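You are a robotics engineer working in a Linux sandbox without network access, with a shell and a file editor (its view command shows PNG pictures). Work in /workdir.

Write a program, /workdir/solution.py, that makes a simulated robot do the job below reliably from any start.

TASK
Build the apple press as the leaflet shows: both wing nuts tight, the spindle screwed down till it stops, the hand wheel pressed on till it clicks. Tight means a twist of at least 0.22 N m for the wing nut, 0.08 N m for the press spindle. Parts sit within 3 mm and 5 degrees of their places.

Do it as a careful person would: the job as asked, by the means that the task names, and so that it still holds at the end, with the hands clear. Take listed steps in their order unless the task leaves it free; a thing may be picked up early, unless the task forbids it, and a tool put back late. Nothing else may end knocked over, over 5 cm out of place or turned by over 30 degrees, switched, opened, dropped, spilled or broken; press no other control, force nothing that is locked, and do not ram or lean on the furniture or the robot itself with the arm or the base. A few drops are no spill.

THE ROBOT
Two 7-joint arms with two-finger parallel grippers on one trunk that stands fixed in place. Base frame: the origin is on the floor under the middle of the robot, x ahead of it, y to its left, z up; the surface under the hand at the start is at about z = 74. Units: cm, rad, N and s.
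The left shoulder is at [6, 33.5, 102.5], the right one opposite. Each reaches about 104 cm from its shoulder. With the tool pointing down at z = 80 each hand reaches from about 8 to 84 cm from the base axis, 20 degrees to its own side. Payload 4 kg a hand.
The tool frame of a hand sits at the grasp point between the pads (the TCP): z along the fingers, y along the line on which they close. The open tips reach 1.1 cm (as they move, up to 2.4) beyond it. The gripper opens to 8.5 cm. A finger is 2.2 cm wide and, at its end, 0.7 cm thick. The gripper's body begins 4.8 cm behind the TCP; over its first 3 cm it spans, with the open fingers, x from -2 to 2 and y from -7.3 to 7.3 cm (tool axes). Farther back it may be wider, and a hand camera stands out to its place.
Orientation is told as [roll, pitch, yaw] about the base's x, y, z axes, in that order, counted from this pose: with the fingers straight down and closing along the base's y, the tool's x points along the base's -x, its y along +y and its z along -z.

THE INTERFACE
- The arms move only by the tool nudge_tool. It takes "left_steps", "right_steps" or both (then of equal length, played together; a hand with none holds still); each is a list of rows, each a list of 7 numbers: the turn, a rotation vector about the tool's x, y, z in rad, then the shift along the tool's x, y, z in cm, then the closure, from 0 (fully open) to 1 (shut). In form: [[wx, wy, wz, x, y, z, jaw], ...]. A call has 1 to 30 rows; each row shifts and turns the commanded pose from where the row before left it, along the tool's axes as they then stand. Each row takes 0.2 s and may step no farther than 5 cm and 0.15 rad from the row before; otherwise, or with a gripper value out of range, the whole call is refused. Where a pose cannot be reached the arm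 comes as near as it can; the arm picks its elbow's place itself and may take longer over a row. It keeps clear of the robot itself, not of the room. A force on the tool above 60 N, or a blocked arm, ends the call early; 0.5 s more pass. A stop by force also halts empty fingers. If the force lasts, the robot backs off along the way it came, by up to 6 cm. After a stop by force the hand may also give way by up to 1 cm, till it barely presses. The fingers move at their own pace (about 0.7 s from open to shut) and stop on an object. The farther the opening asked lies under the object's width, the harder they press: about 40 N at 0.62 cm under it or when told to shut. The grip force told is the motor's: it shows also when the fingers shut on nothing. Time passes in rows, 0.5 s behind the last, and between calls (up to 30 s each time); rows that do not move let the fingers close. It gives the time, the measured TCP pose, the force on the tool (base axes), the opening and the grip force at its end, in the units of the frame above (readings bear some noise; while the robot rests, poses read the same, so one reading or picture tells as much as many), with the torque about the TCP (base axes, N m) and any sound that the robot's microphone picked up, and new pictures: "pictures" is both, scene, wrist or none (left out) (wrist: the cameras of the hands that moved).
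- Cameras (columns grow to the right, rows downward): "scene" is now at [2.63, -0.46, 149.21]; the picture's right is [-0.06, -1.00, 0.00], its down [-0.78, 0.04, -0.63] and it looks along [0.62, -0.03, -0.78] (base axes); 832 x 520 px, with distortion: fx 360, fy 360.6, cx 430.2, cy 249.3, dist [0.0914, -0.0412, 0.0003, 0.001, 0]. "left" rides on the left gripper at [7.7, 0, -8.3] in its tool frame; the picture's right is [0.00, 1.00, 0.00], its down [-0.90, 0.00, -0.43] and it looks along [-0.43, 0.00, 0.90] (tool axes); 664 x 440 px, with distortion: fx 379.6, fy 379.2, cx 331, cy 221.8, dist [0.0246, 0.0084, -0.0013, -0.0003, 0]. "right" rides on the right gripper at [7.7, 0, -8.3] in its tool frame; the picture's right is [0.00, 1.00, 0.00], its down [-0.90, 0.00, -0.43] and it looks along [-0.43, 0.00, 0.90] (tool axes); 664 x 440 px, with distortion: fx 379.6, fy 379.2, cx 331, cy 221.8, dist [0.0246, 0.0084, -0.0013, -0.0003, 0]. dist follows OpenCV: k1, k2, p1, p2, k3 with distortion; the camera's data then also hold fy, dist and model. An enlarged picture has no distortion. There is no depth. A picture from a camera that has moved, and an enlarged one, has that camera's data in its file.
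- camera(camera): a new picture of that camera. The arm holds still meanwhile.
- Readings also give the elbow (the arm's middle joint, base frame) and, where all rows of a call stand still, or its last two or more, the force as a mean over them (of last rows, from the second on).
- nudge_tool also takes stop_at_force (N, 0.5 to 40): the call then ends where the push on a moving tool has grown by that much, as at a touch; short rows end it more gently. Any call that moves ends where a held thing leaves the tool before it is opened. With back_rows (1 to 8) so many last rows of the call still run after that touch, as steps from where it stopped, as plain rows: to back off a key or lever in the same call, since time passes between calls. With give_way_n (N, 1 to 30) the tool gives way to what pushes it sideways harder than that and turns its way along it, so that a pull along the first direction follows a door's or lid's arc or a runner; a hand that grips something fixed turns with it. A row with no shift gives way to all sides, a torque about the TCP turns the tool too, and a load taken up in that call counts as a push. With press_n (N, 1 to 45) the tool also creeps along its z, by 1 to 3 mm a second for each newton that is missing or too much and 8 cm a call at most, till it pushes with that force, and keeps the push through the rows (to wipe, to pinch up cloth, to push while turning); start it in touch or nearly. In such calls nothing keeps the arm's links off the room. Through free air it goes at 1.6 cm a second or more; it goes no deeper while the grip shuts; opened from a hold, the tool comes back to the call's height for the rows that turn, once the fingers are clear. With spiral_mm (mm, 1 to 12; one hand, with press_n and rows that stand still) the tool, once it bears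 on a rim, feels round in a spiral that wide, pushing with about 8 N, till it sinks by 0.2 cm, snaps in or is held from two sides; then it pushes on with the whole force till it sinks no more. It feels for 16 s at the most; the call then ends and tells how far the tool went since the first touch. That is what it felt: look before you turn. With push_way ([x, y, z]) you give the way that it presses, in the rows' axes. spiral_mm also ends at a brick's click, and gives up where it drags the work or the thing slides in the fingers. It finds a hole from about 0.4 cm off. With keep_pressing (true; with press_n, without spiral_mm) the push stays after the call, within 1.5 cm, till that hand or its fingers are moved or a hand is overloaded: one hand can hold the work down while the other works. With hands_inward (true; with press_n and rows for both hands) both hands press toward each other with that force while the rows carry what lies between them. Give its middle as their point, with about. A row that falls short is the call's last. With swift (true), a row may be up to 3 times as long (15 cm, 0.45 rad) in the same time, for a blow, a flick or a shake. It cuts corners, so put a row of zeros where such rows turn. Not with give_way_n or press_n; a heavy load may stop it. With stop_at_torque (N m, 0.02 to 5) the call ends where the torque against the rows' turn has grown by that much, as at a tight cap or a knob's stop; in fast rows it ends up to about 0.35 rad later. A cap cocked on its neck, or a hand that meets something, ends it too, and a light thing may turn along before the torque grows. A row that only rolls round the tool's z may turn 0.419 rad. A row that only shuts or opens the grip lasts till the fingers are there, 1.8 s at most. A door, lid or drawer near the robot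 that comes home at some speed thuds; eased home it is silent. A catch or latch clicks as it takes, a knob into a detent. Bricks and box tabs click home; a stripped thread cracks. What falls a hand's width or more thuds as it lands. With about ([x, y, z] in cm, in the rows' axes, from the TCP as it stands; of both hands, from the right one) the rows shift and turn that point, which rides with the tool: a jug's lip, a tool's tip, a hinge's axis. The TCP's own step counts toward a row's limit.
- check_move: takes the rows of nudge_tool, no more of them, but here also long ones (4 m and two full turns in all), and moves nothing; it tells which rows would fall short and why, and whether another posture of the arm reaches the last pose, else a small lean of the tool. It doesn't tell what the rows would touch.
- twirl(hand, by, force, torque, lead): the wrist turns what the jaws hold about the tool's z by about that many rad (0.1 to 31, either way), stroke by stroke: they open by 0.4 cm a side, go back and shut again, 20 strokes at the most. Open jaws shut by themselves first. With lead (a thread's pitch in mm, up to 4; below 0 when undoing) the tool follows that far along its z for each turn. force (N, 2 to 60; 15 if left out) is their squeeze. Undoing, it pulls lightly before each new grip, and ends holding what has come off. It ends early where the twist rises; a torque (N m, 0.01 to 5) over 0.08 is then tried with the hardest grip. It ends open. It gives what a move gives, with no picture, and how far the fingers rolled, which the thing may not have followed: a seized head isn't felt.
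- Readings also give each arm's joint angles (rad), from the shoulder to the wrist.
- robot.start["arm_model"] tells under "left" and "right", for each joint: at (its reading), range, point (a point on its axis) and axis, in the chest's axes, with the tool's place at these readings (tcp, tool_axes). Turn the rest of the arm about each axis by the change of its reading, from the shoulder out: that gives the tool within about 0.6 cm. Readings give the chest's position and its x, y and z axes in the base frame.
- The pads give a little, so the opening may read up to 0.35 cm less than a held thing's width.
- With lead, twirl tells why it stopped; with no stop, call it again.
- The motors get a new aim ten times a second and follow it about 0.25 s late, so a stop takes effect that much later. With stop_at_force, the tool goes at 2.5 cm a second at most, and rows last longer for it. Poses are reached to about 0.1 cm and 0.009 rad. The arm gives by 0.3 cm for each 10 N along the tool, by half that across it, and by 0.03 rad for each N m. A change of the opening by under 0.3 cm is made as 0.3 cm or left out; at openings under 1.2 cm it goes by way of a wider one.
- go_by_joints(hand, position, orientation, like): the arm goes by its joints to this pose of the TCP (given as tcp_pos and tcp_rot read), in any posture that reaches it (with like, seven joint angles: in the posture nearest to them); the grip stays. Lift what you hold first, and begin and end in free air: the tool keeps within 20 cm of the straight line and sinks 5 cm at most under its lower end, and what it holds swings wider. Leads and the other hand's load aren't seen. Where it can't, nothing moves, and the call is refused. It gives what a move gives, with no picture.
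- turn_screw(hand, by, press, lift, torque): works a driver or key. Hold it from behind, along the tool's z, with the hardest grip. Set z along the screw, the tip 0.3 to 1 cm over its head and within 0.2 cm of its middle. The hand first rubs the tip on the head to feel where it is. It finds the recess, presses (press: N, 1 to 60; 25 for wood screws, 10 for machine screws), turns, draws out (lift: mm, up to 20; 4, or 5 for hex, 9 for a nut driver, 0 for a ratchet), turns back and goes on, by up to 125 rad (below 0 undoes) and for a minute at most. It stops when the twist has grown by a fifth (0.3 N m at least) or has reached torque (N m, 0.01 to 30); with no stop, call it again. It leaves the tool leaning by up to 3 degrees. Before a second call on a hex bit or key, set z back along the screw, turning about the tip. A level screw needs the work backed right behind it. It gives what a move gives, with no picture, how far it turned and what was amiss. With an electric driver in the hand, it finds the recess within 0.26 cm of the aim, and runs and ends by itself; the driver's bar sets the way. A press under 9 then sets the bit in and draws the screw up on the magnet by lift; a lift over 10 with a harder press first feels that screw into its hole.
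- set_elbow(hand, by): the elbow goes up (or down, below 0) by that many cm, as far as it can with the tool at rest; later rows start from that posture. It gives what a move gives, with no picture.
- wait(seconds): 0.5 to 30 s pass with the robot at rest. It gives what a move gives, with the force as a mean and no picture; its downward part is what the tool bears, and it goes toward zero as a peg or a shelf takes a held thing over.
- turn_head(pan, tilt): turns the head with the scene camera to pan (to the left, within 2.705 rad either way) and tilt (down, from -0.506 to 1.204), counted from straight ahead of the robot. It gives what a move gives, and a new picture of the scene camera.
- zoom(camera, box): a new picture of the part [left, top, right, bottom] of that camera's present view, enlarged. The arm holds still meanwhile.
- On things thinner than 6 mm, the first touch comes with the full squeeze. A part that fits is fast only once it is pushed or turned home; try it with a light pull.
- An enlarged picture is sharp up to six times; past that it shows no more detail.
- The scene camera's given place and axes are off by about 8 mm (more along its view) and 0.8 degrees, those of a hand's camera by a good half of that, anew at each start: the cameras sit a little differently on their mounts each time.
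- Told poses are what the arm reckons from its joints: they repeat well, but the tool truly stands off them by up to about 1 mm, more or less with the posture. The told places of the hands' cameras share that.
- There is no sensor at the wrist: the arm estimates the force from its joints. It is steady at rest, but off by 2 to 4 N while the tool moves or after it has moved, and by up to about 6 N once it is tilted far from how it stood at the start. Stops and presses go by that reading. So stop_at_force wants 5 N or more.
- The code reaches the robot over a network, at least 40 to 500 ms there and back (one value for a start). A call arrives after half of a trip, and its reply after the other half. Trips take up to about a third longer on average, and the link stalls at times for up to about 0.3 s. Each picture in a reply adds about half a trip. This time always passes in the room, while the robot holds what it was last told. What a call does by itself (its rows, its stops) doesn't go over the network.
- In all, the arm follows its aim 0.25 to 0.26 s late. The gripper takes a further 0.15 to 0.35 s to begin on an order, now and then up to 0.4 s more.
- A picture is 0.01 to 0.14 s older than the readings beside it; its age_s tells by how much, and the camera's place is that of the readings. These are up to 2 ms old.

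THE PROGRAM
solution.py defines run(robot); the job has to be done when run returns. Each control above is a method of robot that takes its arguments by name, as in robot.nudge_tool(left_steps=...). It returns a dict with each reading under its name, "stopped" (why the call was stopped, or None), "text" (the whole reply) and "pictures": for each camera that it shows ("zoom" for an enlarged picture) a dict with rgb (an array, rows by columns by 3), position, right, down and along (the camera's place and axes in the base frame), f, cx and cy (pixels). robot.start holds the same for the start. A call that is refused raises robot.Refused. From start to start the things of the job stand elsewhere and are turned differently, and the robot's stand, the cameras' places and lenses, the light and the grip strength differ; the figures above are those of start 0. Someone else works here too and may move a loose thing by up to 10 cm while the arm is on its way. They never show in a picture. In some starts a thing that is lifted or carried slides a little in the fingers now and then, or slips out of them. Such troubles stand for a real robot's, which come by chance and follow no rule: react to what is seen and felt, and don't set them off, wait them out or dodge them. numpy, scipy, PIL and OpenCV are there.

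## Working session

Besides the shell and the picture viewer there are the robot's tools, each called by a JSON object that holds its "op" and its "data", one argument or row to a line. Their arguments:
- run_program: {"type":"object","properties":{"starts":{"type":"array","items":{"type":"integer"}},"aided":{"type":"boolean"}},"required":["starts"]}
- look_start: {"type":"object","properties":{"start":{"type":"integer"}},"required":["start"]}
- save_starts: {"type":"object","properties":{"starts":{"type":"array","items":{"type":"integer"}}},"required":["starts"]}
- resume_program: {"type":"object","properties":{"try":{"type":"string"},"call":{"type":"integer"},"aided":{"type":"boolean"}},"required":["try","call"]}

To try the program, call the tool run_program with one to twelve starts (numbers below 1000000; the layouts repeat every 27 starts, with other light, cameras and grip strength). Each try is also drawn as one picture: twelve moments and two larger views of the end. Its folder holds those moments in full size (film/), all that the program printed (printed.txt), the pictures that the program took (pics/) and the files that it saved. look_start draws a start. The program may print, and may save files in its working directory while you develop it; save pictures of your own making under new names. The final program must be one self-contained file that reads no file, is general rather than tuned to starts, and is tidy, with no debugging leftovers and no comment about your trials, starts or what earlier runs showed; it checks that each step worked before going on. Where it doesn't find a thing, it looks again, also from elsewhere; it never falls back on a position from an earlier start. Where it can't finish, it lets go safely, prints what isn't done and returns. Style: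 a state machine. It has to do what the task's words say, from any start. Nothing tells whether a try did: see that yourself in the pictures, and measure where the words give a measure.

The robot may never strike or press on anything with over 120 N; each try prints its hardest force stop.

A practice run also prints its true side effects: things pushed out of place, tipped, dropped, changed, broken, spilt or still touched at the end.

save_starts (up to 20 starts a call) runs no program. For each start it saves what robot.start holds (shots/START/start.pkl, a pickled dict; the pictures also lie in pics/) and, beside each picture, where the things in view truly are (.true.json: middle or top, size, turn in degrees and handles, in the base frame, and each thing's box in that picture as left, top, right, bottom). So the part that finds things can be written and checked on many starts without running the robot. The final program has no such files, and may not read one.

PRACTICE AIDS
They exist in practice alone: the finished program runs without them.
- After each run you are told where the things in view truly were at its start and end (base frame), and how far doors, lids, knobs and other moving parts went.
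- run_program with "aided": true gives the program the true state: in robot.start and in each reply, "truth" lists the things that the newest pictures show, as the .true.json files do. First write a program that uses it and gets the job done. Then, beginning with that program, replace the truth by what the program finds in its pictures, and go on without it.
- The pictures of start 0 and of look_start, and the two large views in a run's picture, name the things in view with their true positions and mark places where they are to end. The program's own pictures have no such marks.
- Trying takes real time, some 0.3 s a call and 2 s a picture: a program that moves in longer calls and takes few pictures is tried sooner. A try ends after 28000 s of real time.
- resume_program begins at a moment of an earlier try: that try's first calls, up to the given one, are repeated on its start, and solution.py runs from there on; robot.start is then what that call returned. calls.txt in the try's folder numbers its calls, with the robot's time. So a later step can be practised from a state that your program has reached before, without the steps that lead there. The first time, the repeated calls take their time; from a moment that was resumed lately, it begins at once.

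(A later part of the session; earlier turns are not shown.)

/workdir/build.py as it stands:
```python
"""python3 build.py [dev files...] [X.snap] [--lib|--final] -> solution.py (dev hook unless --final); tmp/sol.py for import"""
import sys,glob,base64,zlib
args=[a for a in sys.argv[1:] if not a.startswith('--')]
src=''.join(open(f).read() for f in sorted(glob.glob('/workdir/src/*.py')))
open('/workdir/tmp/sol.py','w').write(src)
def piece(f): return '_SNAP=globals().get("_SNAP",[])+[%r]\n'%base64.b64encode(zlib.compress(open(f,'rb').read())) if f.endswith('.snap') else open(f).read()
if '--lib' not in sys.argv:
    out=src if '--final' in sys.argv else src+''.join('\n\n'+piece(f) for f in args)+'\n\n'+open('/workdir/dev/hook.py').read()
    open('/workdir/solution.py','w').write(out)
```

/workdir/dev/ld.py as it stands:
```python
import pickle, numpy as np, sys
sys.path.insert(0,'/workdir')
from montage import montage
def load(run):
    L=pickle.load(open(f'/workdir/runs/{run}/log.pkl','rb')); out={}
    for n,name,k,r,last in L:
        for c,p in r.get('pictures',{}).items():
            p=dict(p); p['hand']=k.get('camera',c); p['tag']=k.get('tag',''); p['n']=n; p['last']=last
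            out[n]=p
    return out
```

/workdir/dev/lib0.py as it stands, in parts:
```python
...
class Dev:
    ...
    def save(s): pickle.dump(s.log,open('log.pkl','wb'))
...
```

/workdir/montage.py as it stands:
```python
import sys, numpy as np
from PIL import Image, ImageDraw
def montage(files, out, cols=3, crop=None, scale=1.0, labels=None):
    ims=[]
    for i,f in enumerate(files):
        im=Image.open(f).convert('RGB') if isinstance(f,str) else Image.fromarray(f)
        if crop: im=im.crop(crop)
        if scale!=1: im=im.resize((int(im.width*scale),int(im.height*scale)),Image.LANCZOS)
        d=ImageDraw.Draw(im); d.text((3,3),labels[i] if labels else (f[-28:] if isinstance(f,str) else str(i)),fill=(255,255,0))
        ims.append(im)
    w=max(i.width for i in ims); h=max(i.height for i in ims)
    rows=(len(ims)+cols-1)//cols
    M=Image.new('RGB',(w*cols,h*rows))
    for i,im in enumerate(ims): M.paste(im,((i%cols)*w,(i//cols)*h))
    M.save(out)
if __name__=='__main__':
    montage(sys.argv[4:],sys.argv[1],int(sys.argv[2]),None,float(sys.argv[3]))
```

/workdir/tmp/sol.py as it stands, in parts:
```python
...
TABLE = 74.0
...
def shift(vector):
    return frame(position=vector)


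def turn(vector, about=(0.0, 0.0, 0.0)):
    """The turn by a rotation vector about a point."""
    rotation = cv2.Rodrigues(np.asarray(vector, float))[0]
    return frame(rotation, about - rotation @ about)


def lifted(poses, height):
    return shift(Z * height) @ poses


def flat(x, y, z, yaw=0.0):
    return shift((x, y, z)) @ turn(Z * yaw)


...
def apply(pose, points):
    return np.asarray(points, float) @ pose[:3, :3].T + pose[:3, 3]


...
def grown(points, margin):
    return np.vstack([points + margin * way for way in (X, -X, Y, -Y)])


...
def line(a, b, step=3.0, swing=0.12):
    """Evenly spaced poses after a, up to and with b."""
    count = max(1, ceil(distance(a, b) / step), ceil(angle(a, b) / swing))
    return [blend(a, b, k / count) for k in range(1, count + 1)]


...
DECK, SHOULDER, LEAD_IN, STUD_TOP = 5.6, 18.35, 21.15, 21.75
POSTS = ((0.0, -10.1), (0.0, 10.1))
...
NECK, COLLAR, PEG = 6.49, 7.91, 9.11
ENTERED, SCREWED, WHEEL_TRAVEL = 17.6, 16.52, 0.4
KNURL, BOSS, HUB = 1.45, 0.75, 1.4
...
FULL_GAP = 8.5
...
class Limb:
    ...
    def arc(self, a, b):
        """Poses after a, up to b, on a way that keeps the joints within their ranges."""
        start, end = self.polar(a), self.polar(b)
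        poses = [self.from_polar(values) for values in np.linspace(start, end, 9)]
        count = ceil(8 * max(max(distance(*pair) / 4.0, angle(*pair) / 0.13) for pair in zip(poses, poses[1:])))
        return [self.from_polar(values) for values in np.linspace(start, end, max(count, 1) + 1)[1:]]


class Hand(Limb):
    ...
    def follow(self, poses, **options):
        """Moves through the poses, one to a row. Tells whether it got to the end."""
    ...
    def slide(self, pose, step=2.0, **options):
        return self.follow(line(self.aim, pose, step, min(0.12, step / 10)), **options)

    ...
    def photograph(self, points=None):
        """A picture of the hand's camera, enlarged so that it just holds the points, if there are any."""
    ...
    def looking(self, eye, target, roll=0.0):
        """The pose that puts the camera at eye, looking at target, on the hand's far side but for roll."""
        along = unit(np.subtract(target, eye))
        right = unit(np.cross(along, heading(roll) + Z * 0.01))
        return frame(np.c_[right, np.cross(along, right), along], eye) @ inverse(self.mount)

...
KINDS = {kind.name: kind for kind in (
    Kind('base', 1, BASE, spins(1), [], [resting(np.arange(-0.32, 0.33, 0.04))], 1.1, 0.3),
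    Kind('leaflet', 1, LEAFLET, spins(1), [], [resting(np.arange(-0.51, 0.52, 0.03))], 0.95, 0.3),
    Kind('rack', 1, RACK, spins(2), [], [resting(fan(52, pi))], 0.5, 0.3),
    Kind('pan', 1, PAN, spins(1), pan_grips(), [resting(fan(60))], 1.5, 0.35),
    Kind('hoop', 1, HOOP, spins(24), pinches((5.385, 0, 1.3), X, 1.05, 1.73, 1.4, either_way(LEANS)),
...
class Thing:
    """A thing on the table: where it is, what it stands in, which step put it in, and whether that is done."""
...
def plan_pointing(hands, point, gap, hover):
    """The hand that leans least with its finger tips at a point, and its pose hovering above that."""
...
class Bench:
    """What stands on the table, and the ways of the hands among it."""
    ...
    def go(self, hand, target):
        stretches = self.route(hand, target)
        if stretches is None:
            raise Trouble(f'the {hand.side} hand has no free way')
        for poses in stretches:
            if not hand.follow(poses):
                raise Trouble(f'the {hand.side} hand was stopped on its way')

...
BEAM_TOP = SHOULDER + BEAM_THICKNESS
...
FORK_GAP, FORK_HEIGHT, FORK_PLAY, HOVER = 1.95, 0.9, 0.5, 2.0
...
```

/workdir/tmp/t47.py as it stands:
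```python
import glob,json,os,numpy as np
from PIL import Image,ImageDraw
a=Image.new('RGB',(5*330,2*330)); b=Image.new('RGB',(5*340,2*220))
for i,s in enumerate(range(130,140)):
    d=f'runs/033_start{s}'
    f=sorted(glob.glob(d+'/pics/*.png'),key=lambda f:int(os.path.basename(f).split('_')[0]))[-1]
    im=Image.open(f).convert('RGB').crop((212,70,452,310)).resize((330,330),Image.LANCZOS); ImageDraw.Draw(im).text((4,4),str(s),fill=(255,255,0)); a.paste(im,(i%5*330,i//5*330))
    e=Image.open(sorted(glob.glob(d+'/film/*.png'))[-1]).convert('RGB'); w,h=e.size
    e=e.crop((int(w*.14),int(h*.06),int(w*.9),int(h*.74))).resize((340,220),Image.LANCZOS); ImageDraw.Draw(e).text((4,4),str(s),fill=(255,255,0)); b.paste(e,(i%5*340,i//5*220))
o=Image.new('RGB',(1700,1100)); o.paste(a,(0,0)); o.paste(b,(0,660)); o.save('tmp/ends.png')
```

View /workdir/tmp/a.png

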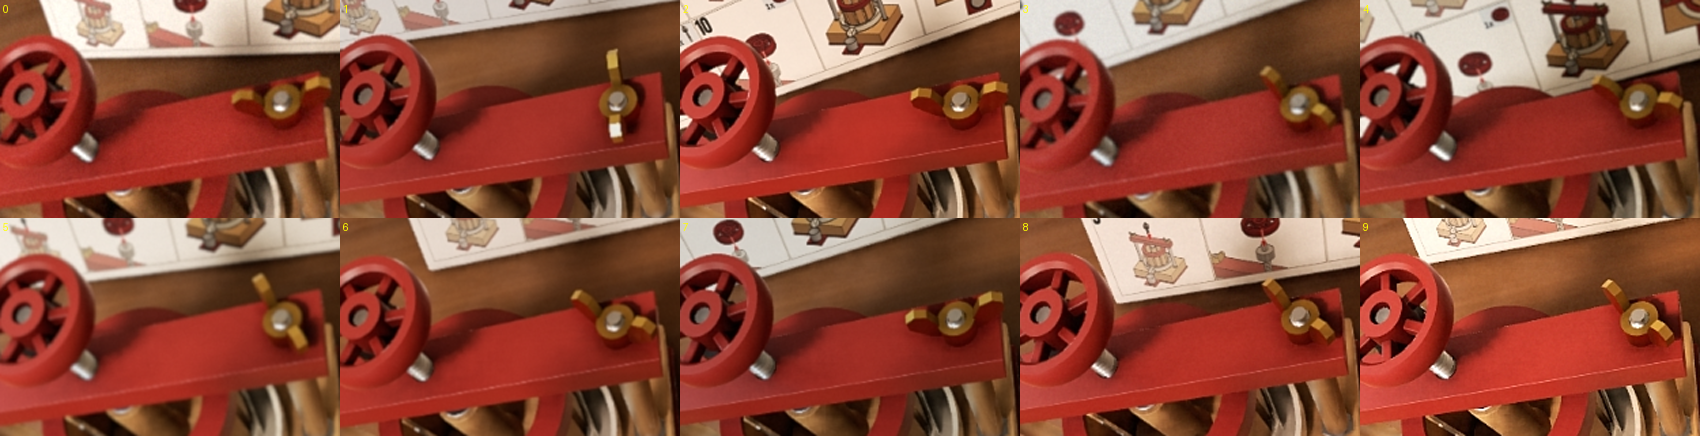

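```bash
cd /workdir
tail -42 runs/033_start133/calls.txt | awk '{printf "%s:%s(%s) ",$1,$4,$2}'; echo; ls runs/033_start133/pics | grep png | sort -n | tail -12 | tr '\n' ' '
for s in 130 131 132 133 134 135 136 137 138 139; do python3 - $s <<'EOF'
import sys,re
L=[l.split() for l in open(f'/workdir/runs/033_start{sys.argv[1]}/calls.txt') if l[0].isdigit()]
s=''.join({'zoom':'z','nudge_tool':'n'}.get(l[3],'o') for l in L)
print(sys.argv[1],s[-300:])
EOF
done; cat runs/032_start122/log.txt | grep -E "turn_spindle" | wc -l; cat runs/033_start133/pics/$(ls runs/033_start133/pics | grep json | sort -n | tail -3 | head -1)
```

```text
1016:nudge_tool(1741.3) 1017:nudge_tool(1742.3) 1018:nudge_tool(1743.0) 1019:nudge_tool(1744.0) 1020:nudge_tool(1744.8) 1021:nudge_tool(1745.8) 1022:nudge_tool(1746.5) 1023:nudge_tool(1747.5) 1024:nudge_tool(1748.9) 1025:nudge_tool(1750.4) 1026:nudge_tool(1751.8) 1027:nudge_tool(1755.5) 1028:nudge_tool(1756.7) 1029:zoom(1756.7) 1030:nudge_tool(1759.2) 1031:nudge_tool(1762.0) 1032:zoom(1762.0) 1033:nudge_tool(1763.7) 1034:nudge_tool(1765.7) 1035:nudge_tool(1767.3) 1036:nudge_tool(1770.7) 1037:nudge_tool(1771.8) 1038:zoom(1771.9) 1039:nudge_tool(1773.2) 1040:nudge_tool(1777.5) 1041:nudge_tool(1778.8) 1042:nudge_tool(1780.4) 1043:zoom(1780.5) 1044:nudge_tool(1782.5) 1045:zoom(1782.5) 1046:nudge_tool(1786.7) 1047:nudge_tool(1791.0) 1048:nudge_tool(1795.3) 1049:nudge_tool(1797.5) 1050:nudge_tool(1799.7) 1051:nudge_tool(1801.8) 1052:nudge_tool(1804.2) 1053:nudge_tool(1808.1) 1054:camera(1808.2) 1055:nudge_tool(1810.6) 1056:camera(1810.6) 1057:nudge_tool(1814.9) 
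1061_zoom.png 1066_zoom.png 1068_zoom.png 1073_zoom.png 1076_zoom.png 1093_zoom.png 1096_zoom.png 1102_zoom.png 1107_zoom.png 1109_zoom.png 1118_left.png 1120_left.png 130 nnnnnnznznnnnnnnznznnnnnnnznznnnnnnnznznnnnnnnnnnnnnnnnnnnnnnnnnnznnznnnnnznnnnnznznonznznznnnnznznnnnznznnnnznznnnnznznnnnznznnnnznznnnnznznnnnznznnnnznznnnnznznnnnznznnnnznznnnnznznnnnznznnnnznznnnnznznnnnznznnnnznznnnnznznnnnznznnnnznznnnnznznnnnznznnnnnnnnnnnnnnnnznnznnnnnnznnnnnnznznnnnnnnnonon
131 nznnnnznnznnnnnznnnnnznznnznznznnnnznznnnnznznnnnznznnnnznznnnnznznnnnznznnnnnnnnnnnnnnnnnnnnnnnnnnnnnznznnnnznznnnnznznnnnznznnnnznznnnnznznnnnznznnnnznznnnnznznnnnznznnnnznznnnnznznnnnznznnnnznznnnnznznnnnznznnnnznznnnnnnnnnnnnnnnnnnnnnnnnnnnnnnnnznnznnnnnznnnnnnnnnnnnnnnnnnnnnnnnnnznznnnnnnnnonon
132 nznnnnnnznznnnnnnnnnnnnnnnnnnnnnnnnnnnnnnznznnnnnnnnnnnnnnnnnnonnznnznnnnnznnnnnznznnznznznnnnznznnnnznznnnnznznnnnznznnnnznznnnnznznnnnznznnnnznznnnnznznnnnznznnnnznznnnnznznnnnznznnnnznznnnnznznnnnznznnnnznznnnnznznnnnznznnnnznznnnnznznnnnznznnnnznznnnnnnnnnnnnnnnnnnnnznnznnnnnznnnnznznnnnnnnnonon
133 nnnnnznnnnznznnonnznnznnnnnnznnnnnznznnznznznnnnznznnnnznznnnnznznnnnznznnnnznznnnnznznnnnznznnnnnnnnnnnnnnnnnnnnnnnnnnnnnznznnnnnnnnnnnnnnnnnnnnnnnnnnnnnznznnnnznznnnnznznnnnznznnnnznznnnnznznnnnznznnnnznznnnnznznnnnznznnnnznznnnnznznnnnznznnnnznznnnnznznnnnnnnnnnnnnnnnznnznnnnnznnnnznznnnnnnnnonon
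134 znznznnnnznznnnnznznnnnnnnnnnnnnnnnnnnnnnnnnnnnnznznnnnznznnnnznznnnnznznnnnnnnnnnnnnnnnnnnnnnnnnnnnnznznnnnznznnnnznznnnnznznnnnznznnnnznznnnnznznnnnznznnnnznznnnnznznnnnznznnnnznznnnnznznnnnznznnnnnnnnnnnnnnnnnnnnnnnnnnnnnznznnnnznznnnnznznnnnznznnnnnnnnnnnnnnnnznnznnnnnnznnnnnnnnnnnnznznnnnnnonon
135 nnnnnnnnnnnnnnnnznznnnnnnnnnnnnnnnnnnnnnnnnnnnnnznznnnnznznnnnznznnnnznznnnnnnnnnnnnnnnnnnnnnnnnnnnnnznznnnnznznnnnnnnnnnnnnnnnnnnnnnnnnnnnnznznnnnznznnnnznznnnnznznnnnnnnnnnnnnnnnnnnnnnnnnnnnnznznnnnznznnnnznznnnnznznnnnznznnnnnnnnnnnnnnnnnnnnnnnnnnnnnznznnnnnnnnnnnnnnnnznnznnnnnznnnnznznnnnnnonnon
136 nnnnnnnnnnnnnnnnnnnnnnnnnnnnonnznnnononononnznnznnnnnnznnnnnznznnznznznnnnznznnnnznznnnnznznnnnznznnnnznznnnnznznnnnznznnnnznznnnnznznnnnznznnnnznznnnnznznnnnznznnnnznznnnnznznnnnnnnnnnnnnnnnnnnnnnnnnnnnnznznnnnznznnnnznznnnnznznnnnznznnnnznznnnnznznnnnznznnnnnnnnnnnnnnnnznnznnnnnznnnnznznnnnnnnonon
137 nnnnnznznnnnnnnnnnnnnnnnnnnnnnnnnnnnnnznznnnnnnnnnnnnnnnnnonnznnznnnnnznnnnnznznnznznznnnnznznnnnznznnnnznznnnnznznnnnznznnnnznznnnnznznnnnznznnnnznznnnnznznnnnznznnnnznznnnnznznnnnznznnnnznznnnnznznnnnznznnnnznznnnnznznnnnznznnnnznznnnnznznnnnznznnnnznznnnnnnnnnnnnnnnnznnznnnnnznnnnnnznznnnnnnnonon
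138 nnnnznznonznznznnnnznznnnnznznnnnznznnnnnnnnnnnnnnnnnnnnnnnnnnnnnznznnnnznznnnnznznnnnznznnnnznznnnnnnnnnnnnnnnnnnnnnnnnnnnnnznznnnnznznnnnznznnnnznznnnnznznnnnznznnnnznznnnnznznnnnznznnnnznznnnnznznnnnznznnnnznznnnnznznnnnznznnnnznznnnnnnnnnnnnnnnnznnznnnnnnznnnnnnnnnnnnnnnnnnnnnnnnnnznznnnnnnnonon
139 nnnnnnnnnnnnnznnznnnnnznnnnznznnnnznnznnnnnnznnnnnznznnznznznnnnznznnnnznznnnnznznnnnznznnnnznznnnnznznnnnznznnnnznznnnnznznnnnznznnnnznznnnnznznnnnznznnnnznznnnnznznnnnznznnnnznznnnnznznnnnznznnnnznznnnnznznnnnznznnnnznznnnnnnnnnnnnnnnnnnnnnnnnnnnnnznznnnnnnnnnnnnnnnnnnznnznnnnnznnnnznznonnnnnnonon
24
{"position": [68.51, 0.04, 119.67], "right": [-0.0019, -1.0, 0.001], "down": [-0.9884, 0.0016, -0.152], "along": [0.152, -0.0012, -0.9884], "f": 945.2, "cx": 338.0, "cy": 245.5, "age_s": 0.047}
```

```bash
cd /workdir && python3 - <<'EOF'
import re
for s in range(130,140):
    L=[l.split() for l in open(f'/workdir/runs/033_start{s}/calls.txt') if l[0].isdigit()]
    t=''.join({'zoom':'z','nudge_tool':'n'}.get(l[3],'o') for l in L)
    m=list(re.finditer(r'(?:znzn{4,}){15,}',t))[-1]; print(s,'spindle strokes',m.group().count('znzn'),end='; ')
EOF
cat > tmp/probe.py <<'EOF'


def run(robot):
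    from PIL import Image
    start = dict(robot.start)
    reply = robot.wait(seconds=0.5)
    robot.start.update({k: v for k, v in reply.items() if k != 'pictures'})
    if 'arm_model' not in robot.start:
        robot.start['arm_model'] = {side: {'point': [[6.0, sign * 33.5, 0], [6.0, sign * 33.5, 0.0]]}
                                    for side, sign in (('left', 1), ('right', -1))}
    bench = Bench(robot)
    B = flat(72.5, 0, TABLE)
    bench.things = [Thing(KINDS['base'], B), Thing(KINDS['beam'], B @ shift(Z * SHOULDER)),
                    Thing(KINDS['wheel'], B @ shift(Z * (SCREWED + COLLAR + 0.5))),
                    *[Thing(KINDS['nut'], B @ shift((*at, BEAM_TOP))) for at in POSTS]]
    hand, pose = plan_pointing(bench.hands, apply(B, Z * (SCREWED + COLLAR + HUB)), 0.0, HOVER)
    hand.opening = 0.0
    pose = pose @ turn(Z * pi / 2)
    bench.go(hand, pose)
    for name, at in (('wheel', pose), ('nut stud', shift((0, hand.sign * 10.1, STUD_TOP - SCREWED - COLLAR - HUB)) @ pose)):
        hand.slide(lifted(at, pose[2, 3] + 2 - at[2, 3]), 1.0)
        hand.slide(at, 0.5)
        for _ in range(2):
            hand.follow(line(at, lifted(at, -HOVER - 1.0), 0.08), stop_at_force=6)
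            print(name, 'touched at', round(hand.pose[2, 3] - at[2, 3] + HOVER, 2), 'from its expected height')
            hand.slide(at, 0.5)
        hand.slide(lifted(at, pose[2, 3] + 2 - at[2, 3]), 1.0)
    hand.opening = FULL_GAP
    target = apply(B, Z * 23)
    look = hand.looking(target + (-17, 0, 8), target)
    hand.slide(lifted(hand.aim, 5), 1.0)
    hand.follow(hand.arc(hand.aim, lifted(look, 8))); hand.slide(look, 1.0)
    Image.fromarray(hand.photograph(grown(apply(B, [(0, 0, 19), (0, 0, 27)]), 4))['rgb']).save('side.png')
EOF
python3 build.py --lib && cat tmp/sol.py tmp/probe.py > solution.py && grep -n "arm_model" tmp/sol.py
```

```text
130 spindle strokes 24; 131 spindle strokes 24; 132 spindle strokes 24; 133 spindle strokes 24; 134 spindle strokes 25; 135 spindle strokes 25; 136 spindle strokes 24; 137 spindle strokes 25; 138 spindle strokes 25; 139 spindle strokes 25; 888:        joints = np.array(start['arm_model'][side]['point'])
```

{"op": "resume_program", "data": {
  "try": "033_start133",
  "call": 1057
}}

```text
start 133: the program ran to its end; ended at 1873 s after 24 calls; force stops 0; side effects: none; picture: runs/034_start133/film.png
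truly, at the start (base frame, cm): steel juice cup middle [63.5, -39.4, 75.8], turned -12.0 degrees; juice pan middle [72.4, -25.1, 75.3], turned -102.0 degrees; basket stave middle [53.0, 33.9, 79.1], turned -80.0 degrees; basket stave middle [53.7, 30.0, 79.1], turned -80.0 degrees; basket stave middle [54.4, 26.0, 79.1], turned -80.0 degrees; basket stave middle [55.1, 22.1, 79.1], turned -80.0 degrees; basket stave middle [55.8, 18.2, 79.1], turned -80.0 degrees; basket stave middle [57.9, 34.8, 79.1], turned -80.0 degrees; basket stave middle [58.6, 30.9, 79.1], turned -80.0 degrees; basket stave middle [59.3, 26.9, 79.1], turned -80.0 degrees; basket stave middle [60.0, 23.0, 79.1], turned -80.0 degrees; basket stave middle [60.7, 19.0, 79.1], turned -80.0 degrees; basket hoop middle [76.4, 24.6, 74.9], turned -137.0 degrees; pressing plate middle [89.5, 43.2, 78.3], turned 139.0 degrees; cross beam middle [53.6, -29.0, 75.0], turned -82.0 degrees; wing nut middle [51.8, -0.8, 74.7], turned -139.0 degrees
truly, at the end (base frame, cm): juice pan middle [71.2, 0.0, 80.9], turned -90.0 degrees; basket stave middle [67.4, 0.1, 84.5], turned -90.0 degrees; basket stave middle [71.0, -4.9, 84.5], turned -19.0 degrees; basket stave middle [77.9, 0.0, 84.5], turned -90.0 degrees; basket stave middle [74.3, 4.9, 84.5], turned -19.0 degrees; basket stave middle [74.3, -5.0, 84.5], turned -162.0 degrees; basket stave middle [68.5, 3.1, 84.5], turned 54.0 degrees; basket stave middle [68.4, -3.0, 84.5], turned -54.0 degrees; basket stave middle [71.1, 5.0, 84.5], turned 18.0 degrees; basket stave middle [76.9, 3.0, 84.5], turned -54.0 degrees; basket stave middle [76.8, -3.1, 84.5], turned -126.0 degrees; basket hoop middle [72.7, 0.0, 88.5], turned -152.0 degrees; pressing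 plate middle [72.7, -0.1, 85.9], turned 79.0 degrees; cross beam middle [72.5, 0.0, 93.4], turned -90.0 degrees; wing nut middle [72.5, 10.1, 95.5], turned 4.0 degrees; wing nut middle [72.5, -10.1, 95.5], turned 42.0 degrees
wheel touched at 0.28 from its expected height
wheel touched at 0.29 from its expected height
nut stud touched at 0.52 from its expected height
nut stud touched at 0.47 from its expected height
```

```bash
cd /workdir && cp tmp/final_033.py solution.py && cmp solution.py runs/033_start130/solution.py && echo restored && ls -d runs/034*
```

```text
restored
runs/034_start133
```

```bash
cd /workdir && cmp solution.py runs/033_start130/solution.py && echo final-in-place
cat > tmp/t49.py <<'EOF'
import sys; sys.path[:0]=['/workdir/dev','/workdir/tmp']
from sv import *
import os,re
from PIL import Image
ims=[np.array(Image.open('runs/034_start133/side.png').convert('RGB'))]
for s in (133,135,139,136):
    d=f'runs/033_start{s}'
    L=[l.split() for l in open(d+'/calls.txt') if l[0].isdigit()]
    P=[l for l in L if l[3] in('zoom','camera')]
    fs=sorted(glob.glob(d+'/pics/*.png'),key=lambda f:int(os.path.basename(f).split('_')[0]))[-len(P):]
    t=''.join(l[3][0] for l in P)
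    for m in re.finditer(r'(?<=z)c{4}(?!c)',t):
        i=m.start()
        if i<12: continue
        print(s,P[i][:2],len(ims))
        ims+=[np.array(Image.open(f).convert('RGB')) for f in (fs[i-2],fs[i-1],fs[i])]
ims=[cv2.resize(i,(400,265),interpolation=cv2.INTER_AREA) for i in ims]
montage(ims[1:]+ims[:1],3,None,1.0) if False else montage(ims[1:]+ims[:1],'/workdir/tmp/a.png',3,None,1.0)
EOF
python3 tmp/t49.py
```

```text
final-in-place
133 ['425', '739.1'] 1
135 ['47', '114.6'] 4
139 ['563', '1130.4'] 7
136 ['748', '1512.7'] 10
```

View /workdir/tmp/a.png

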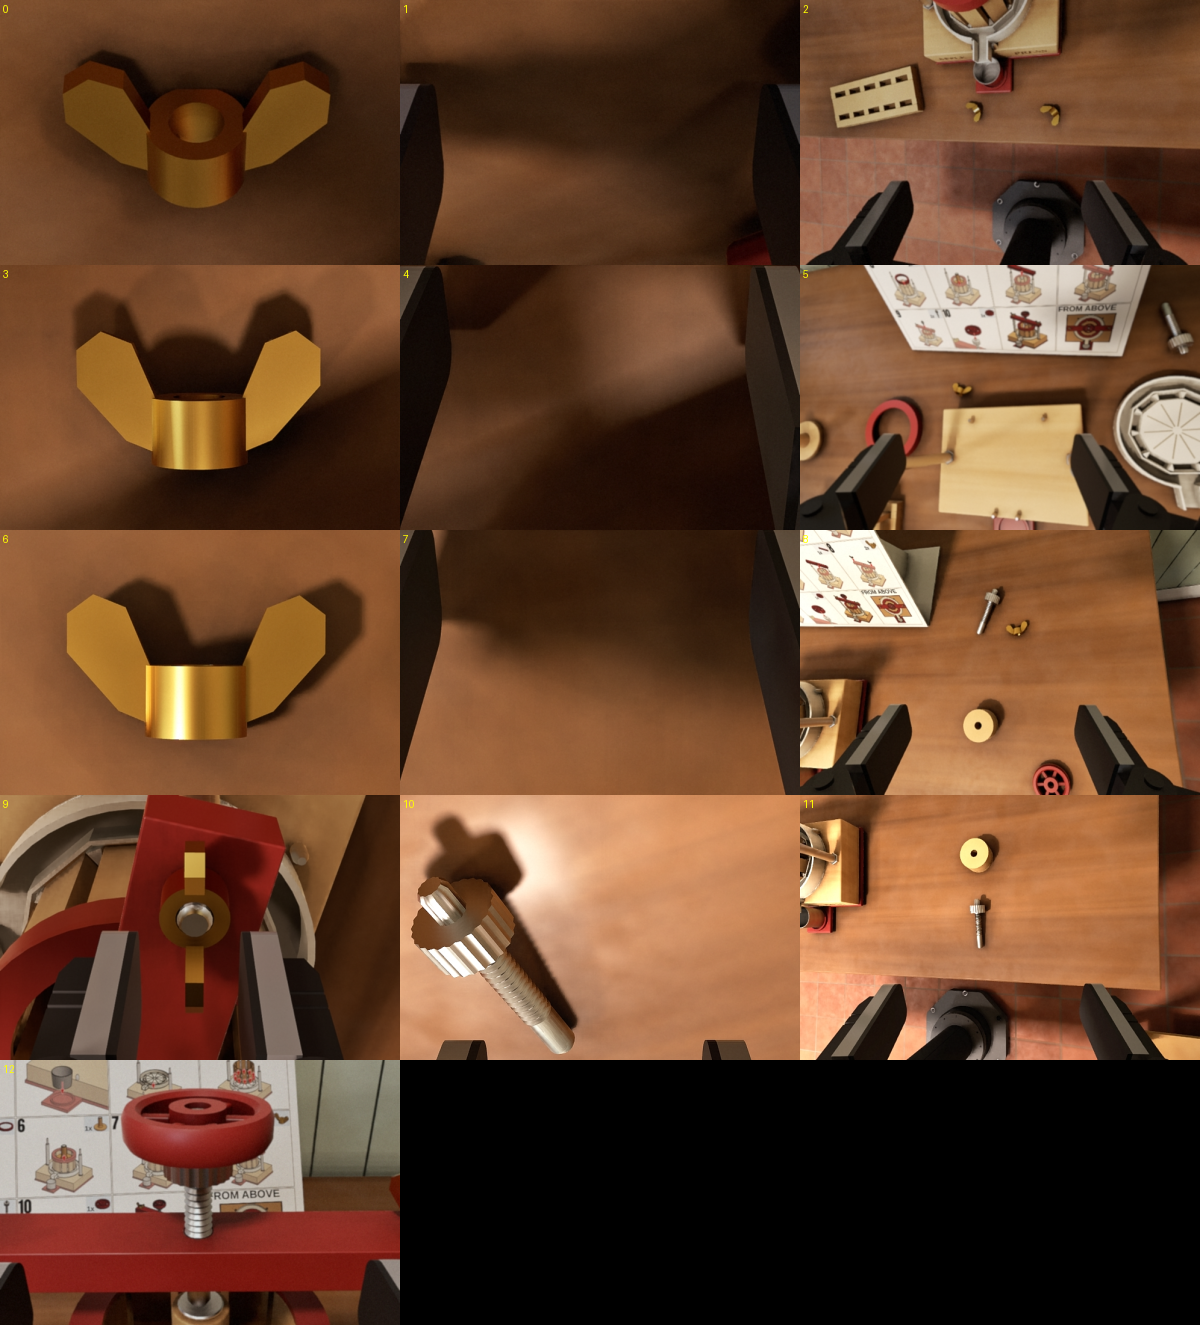

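```bash
cd /workdir
cmp solution.py tmp/final_033.py && echo ok
```

```text
ok
```

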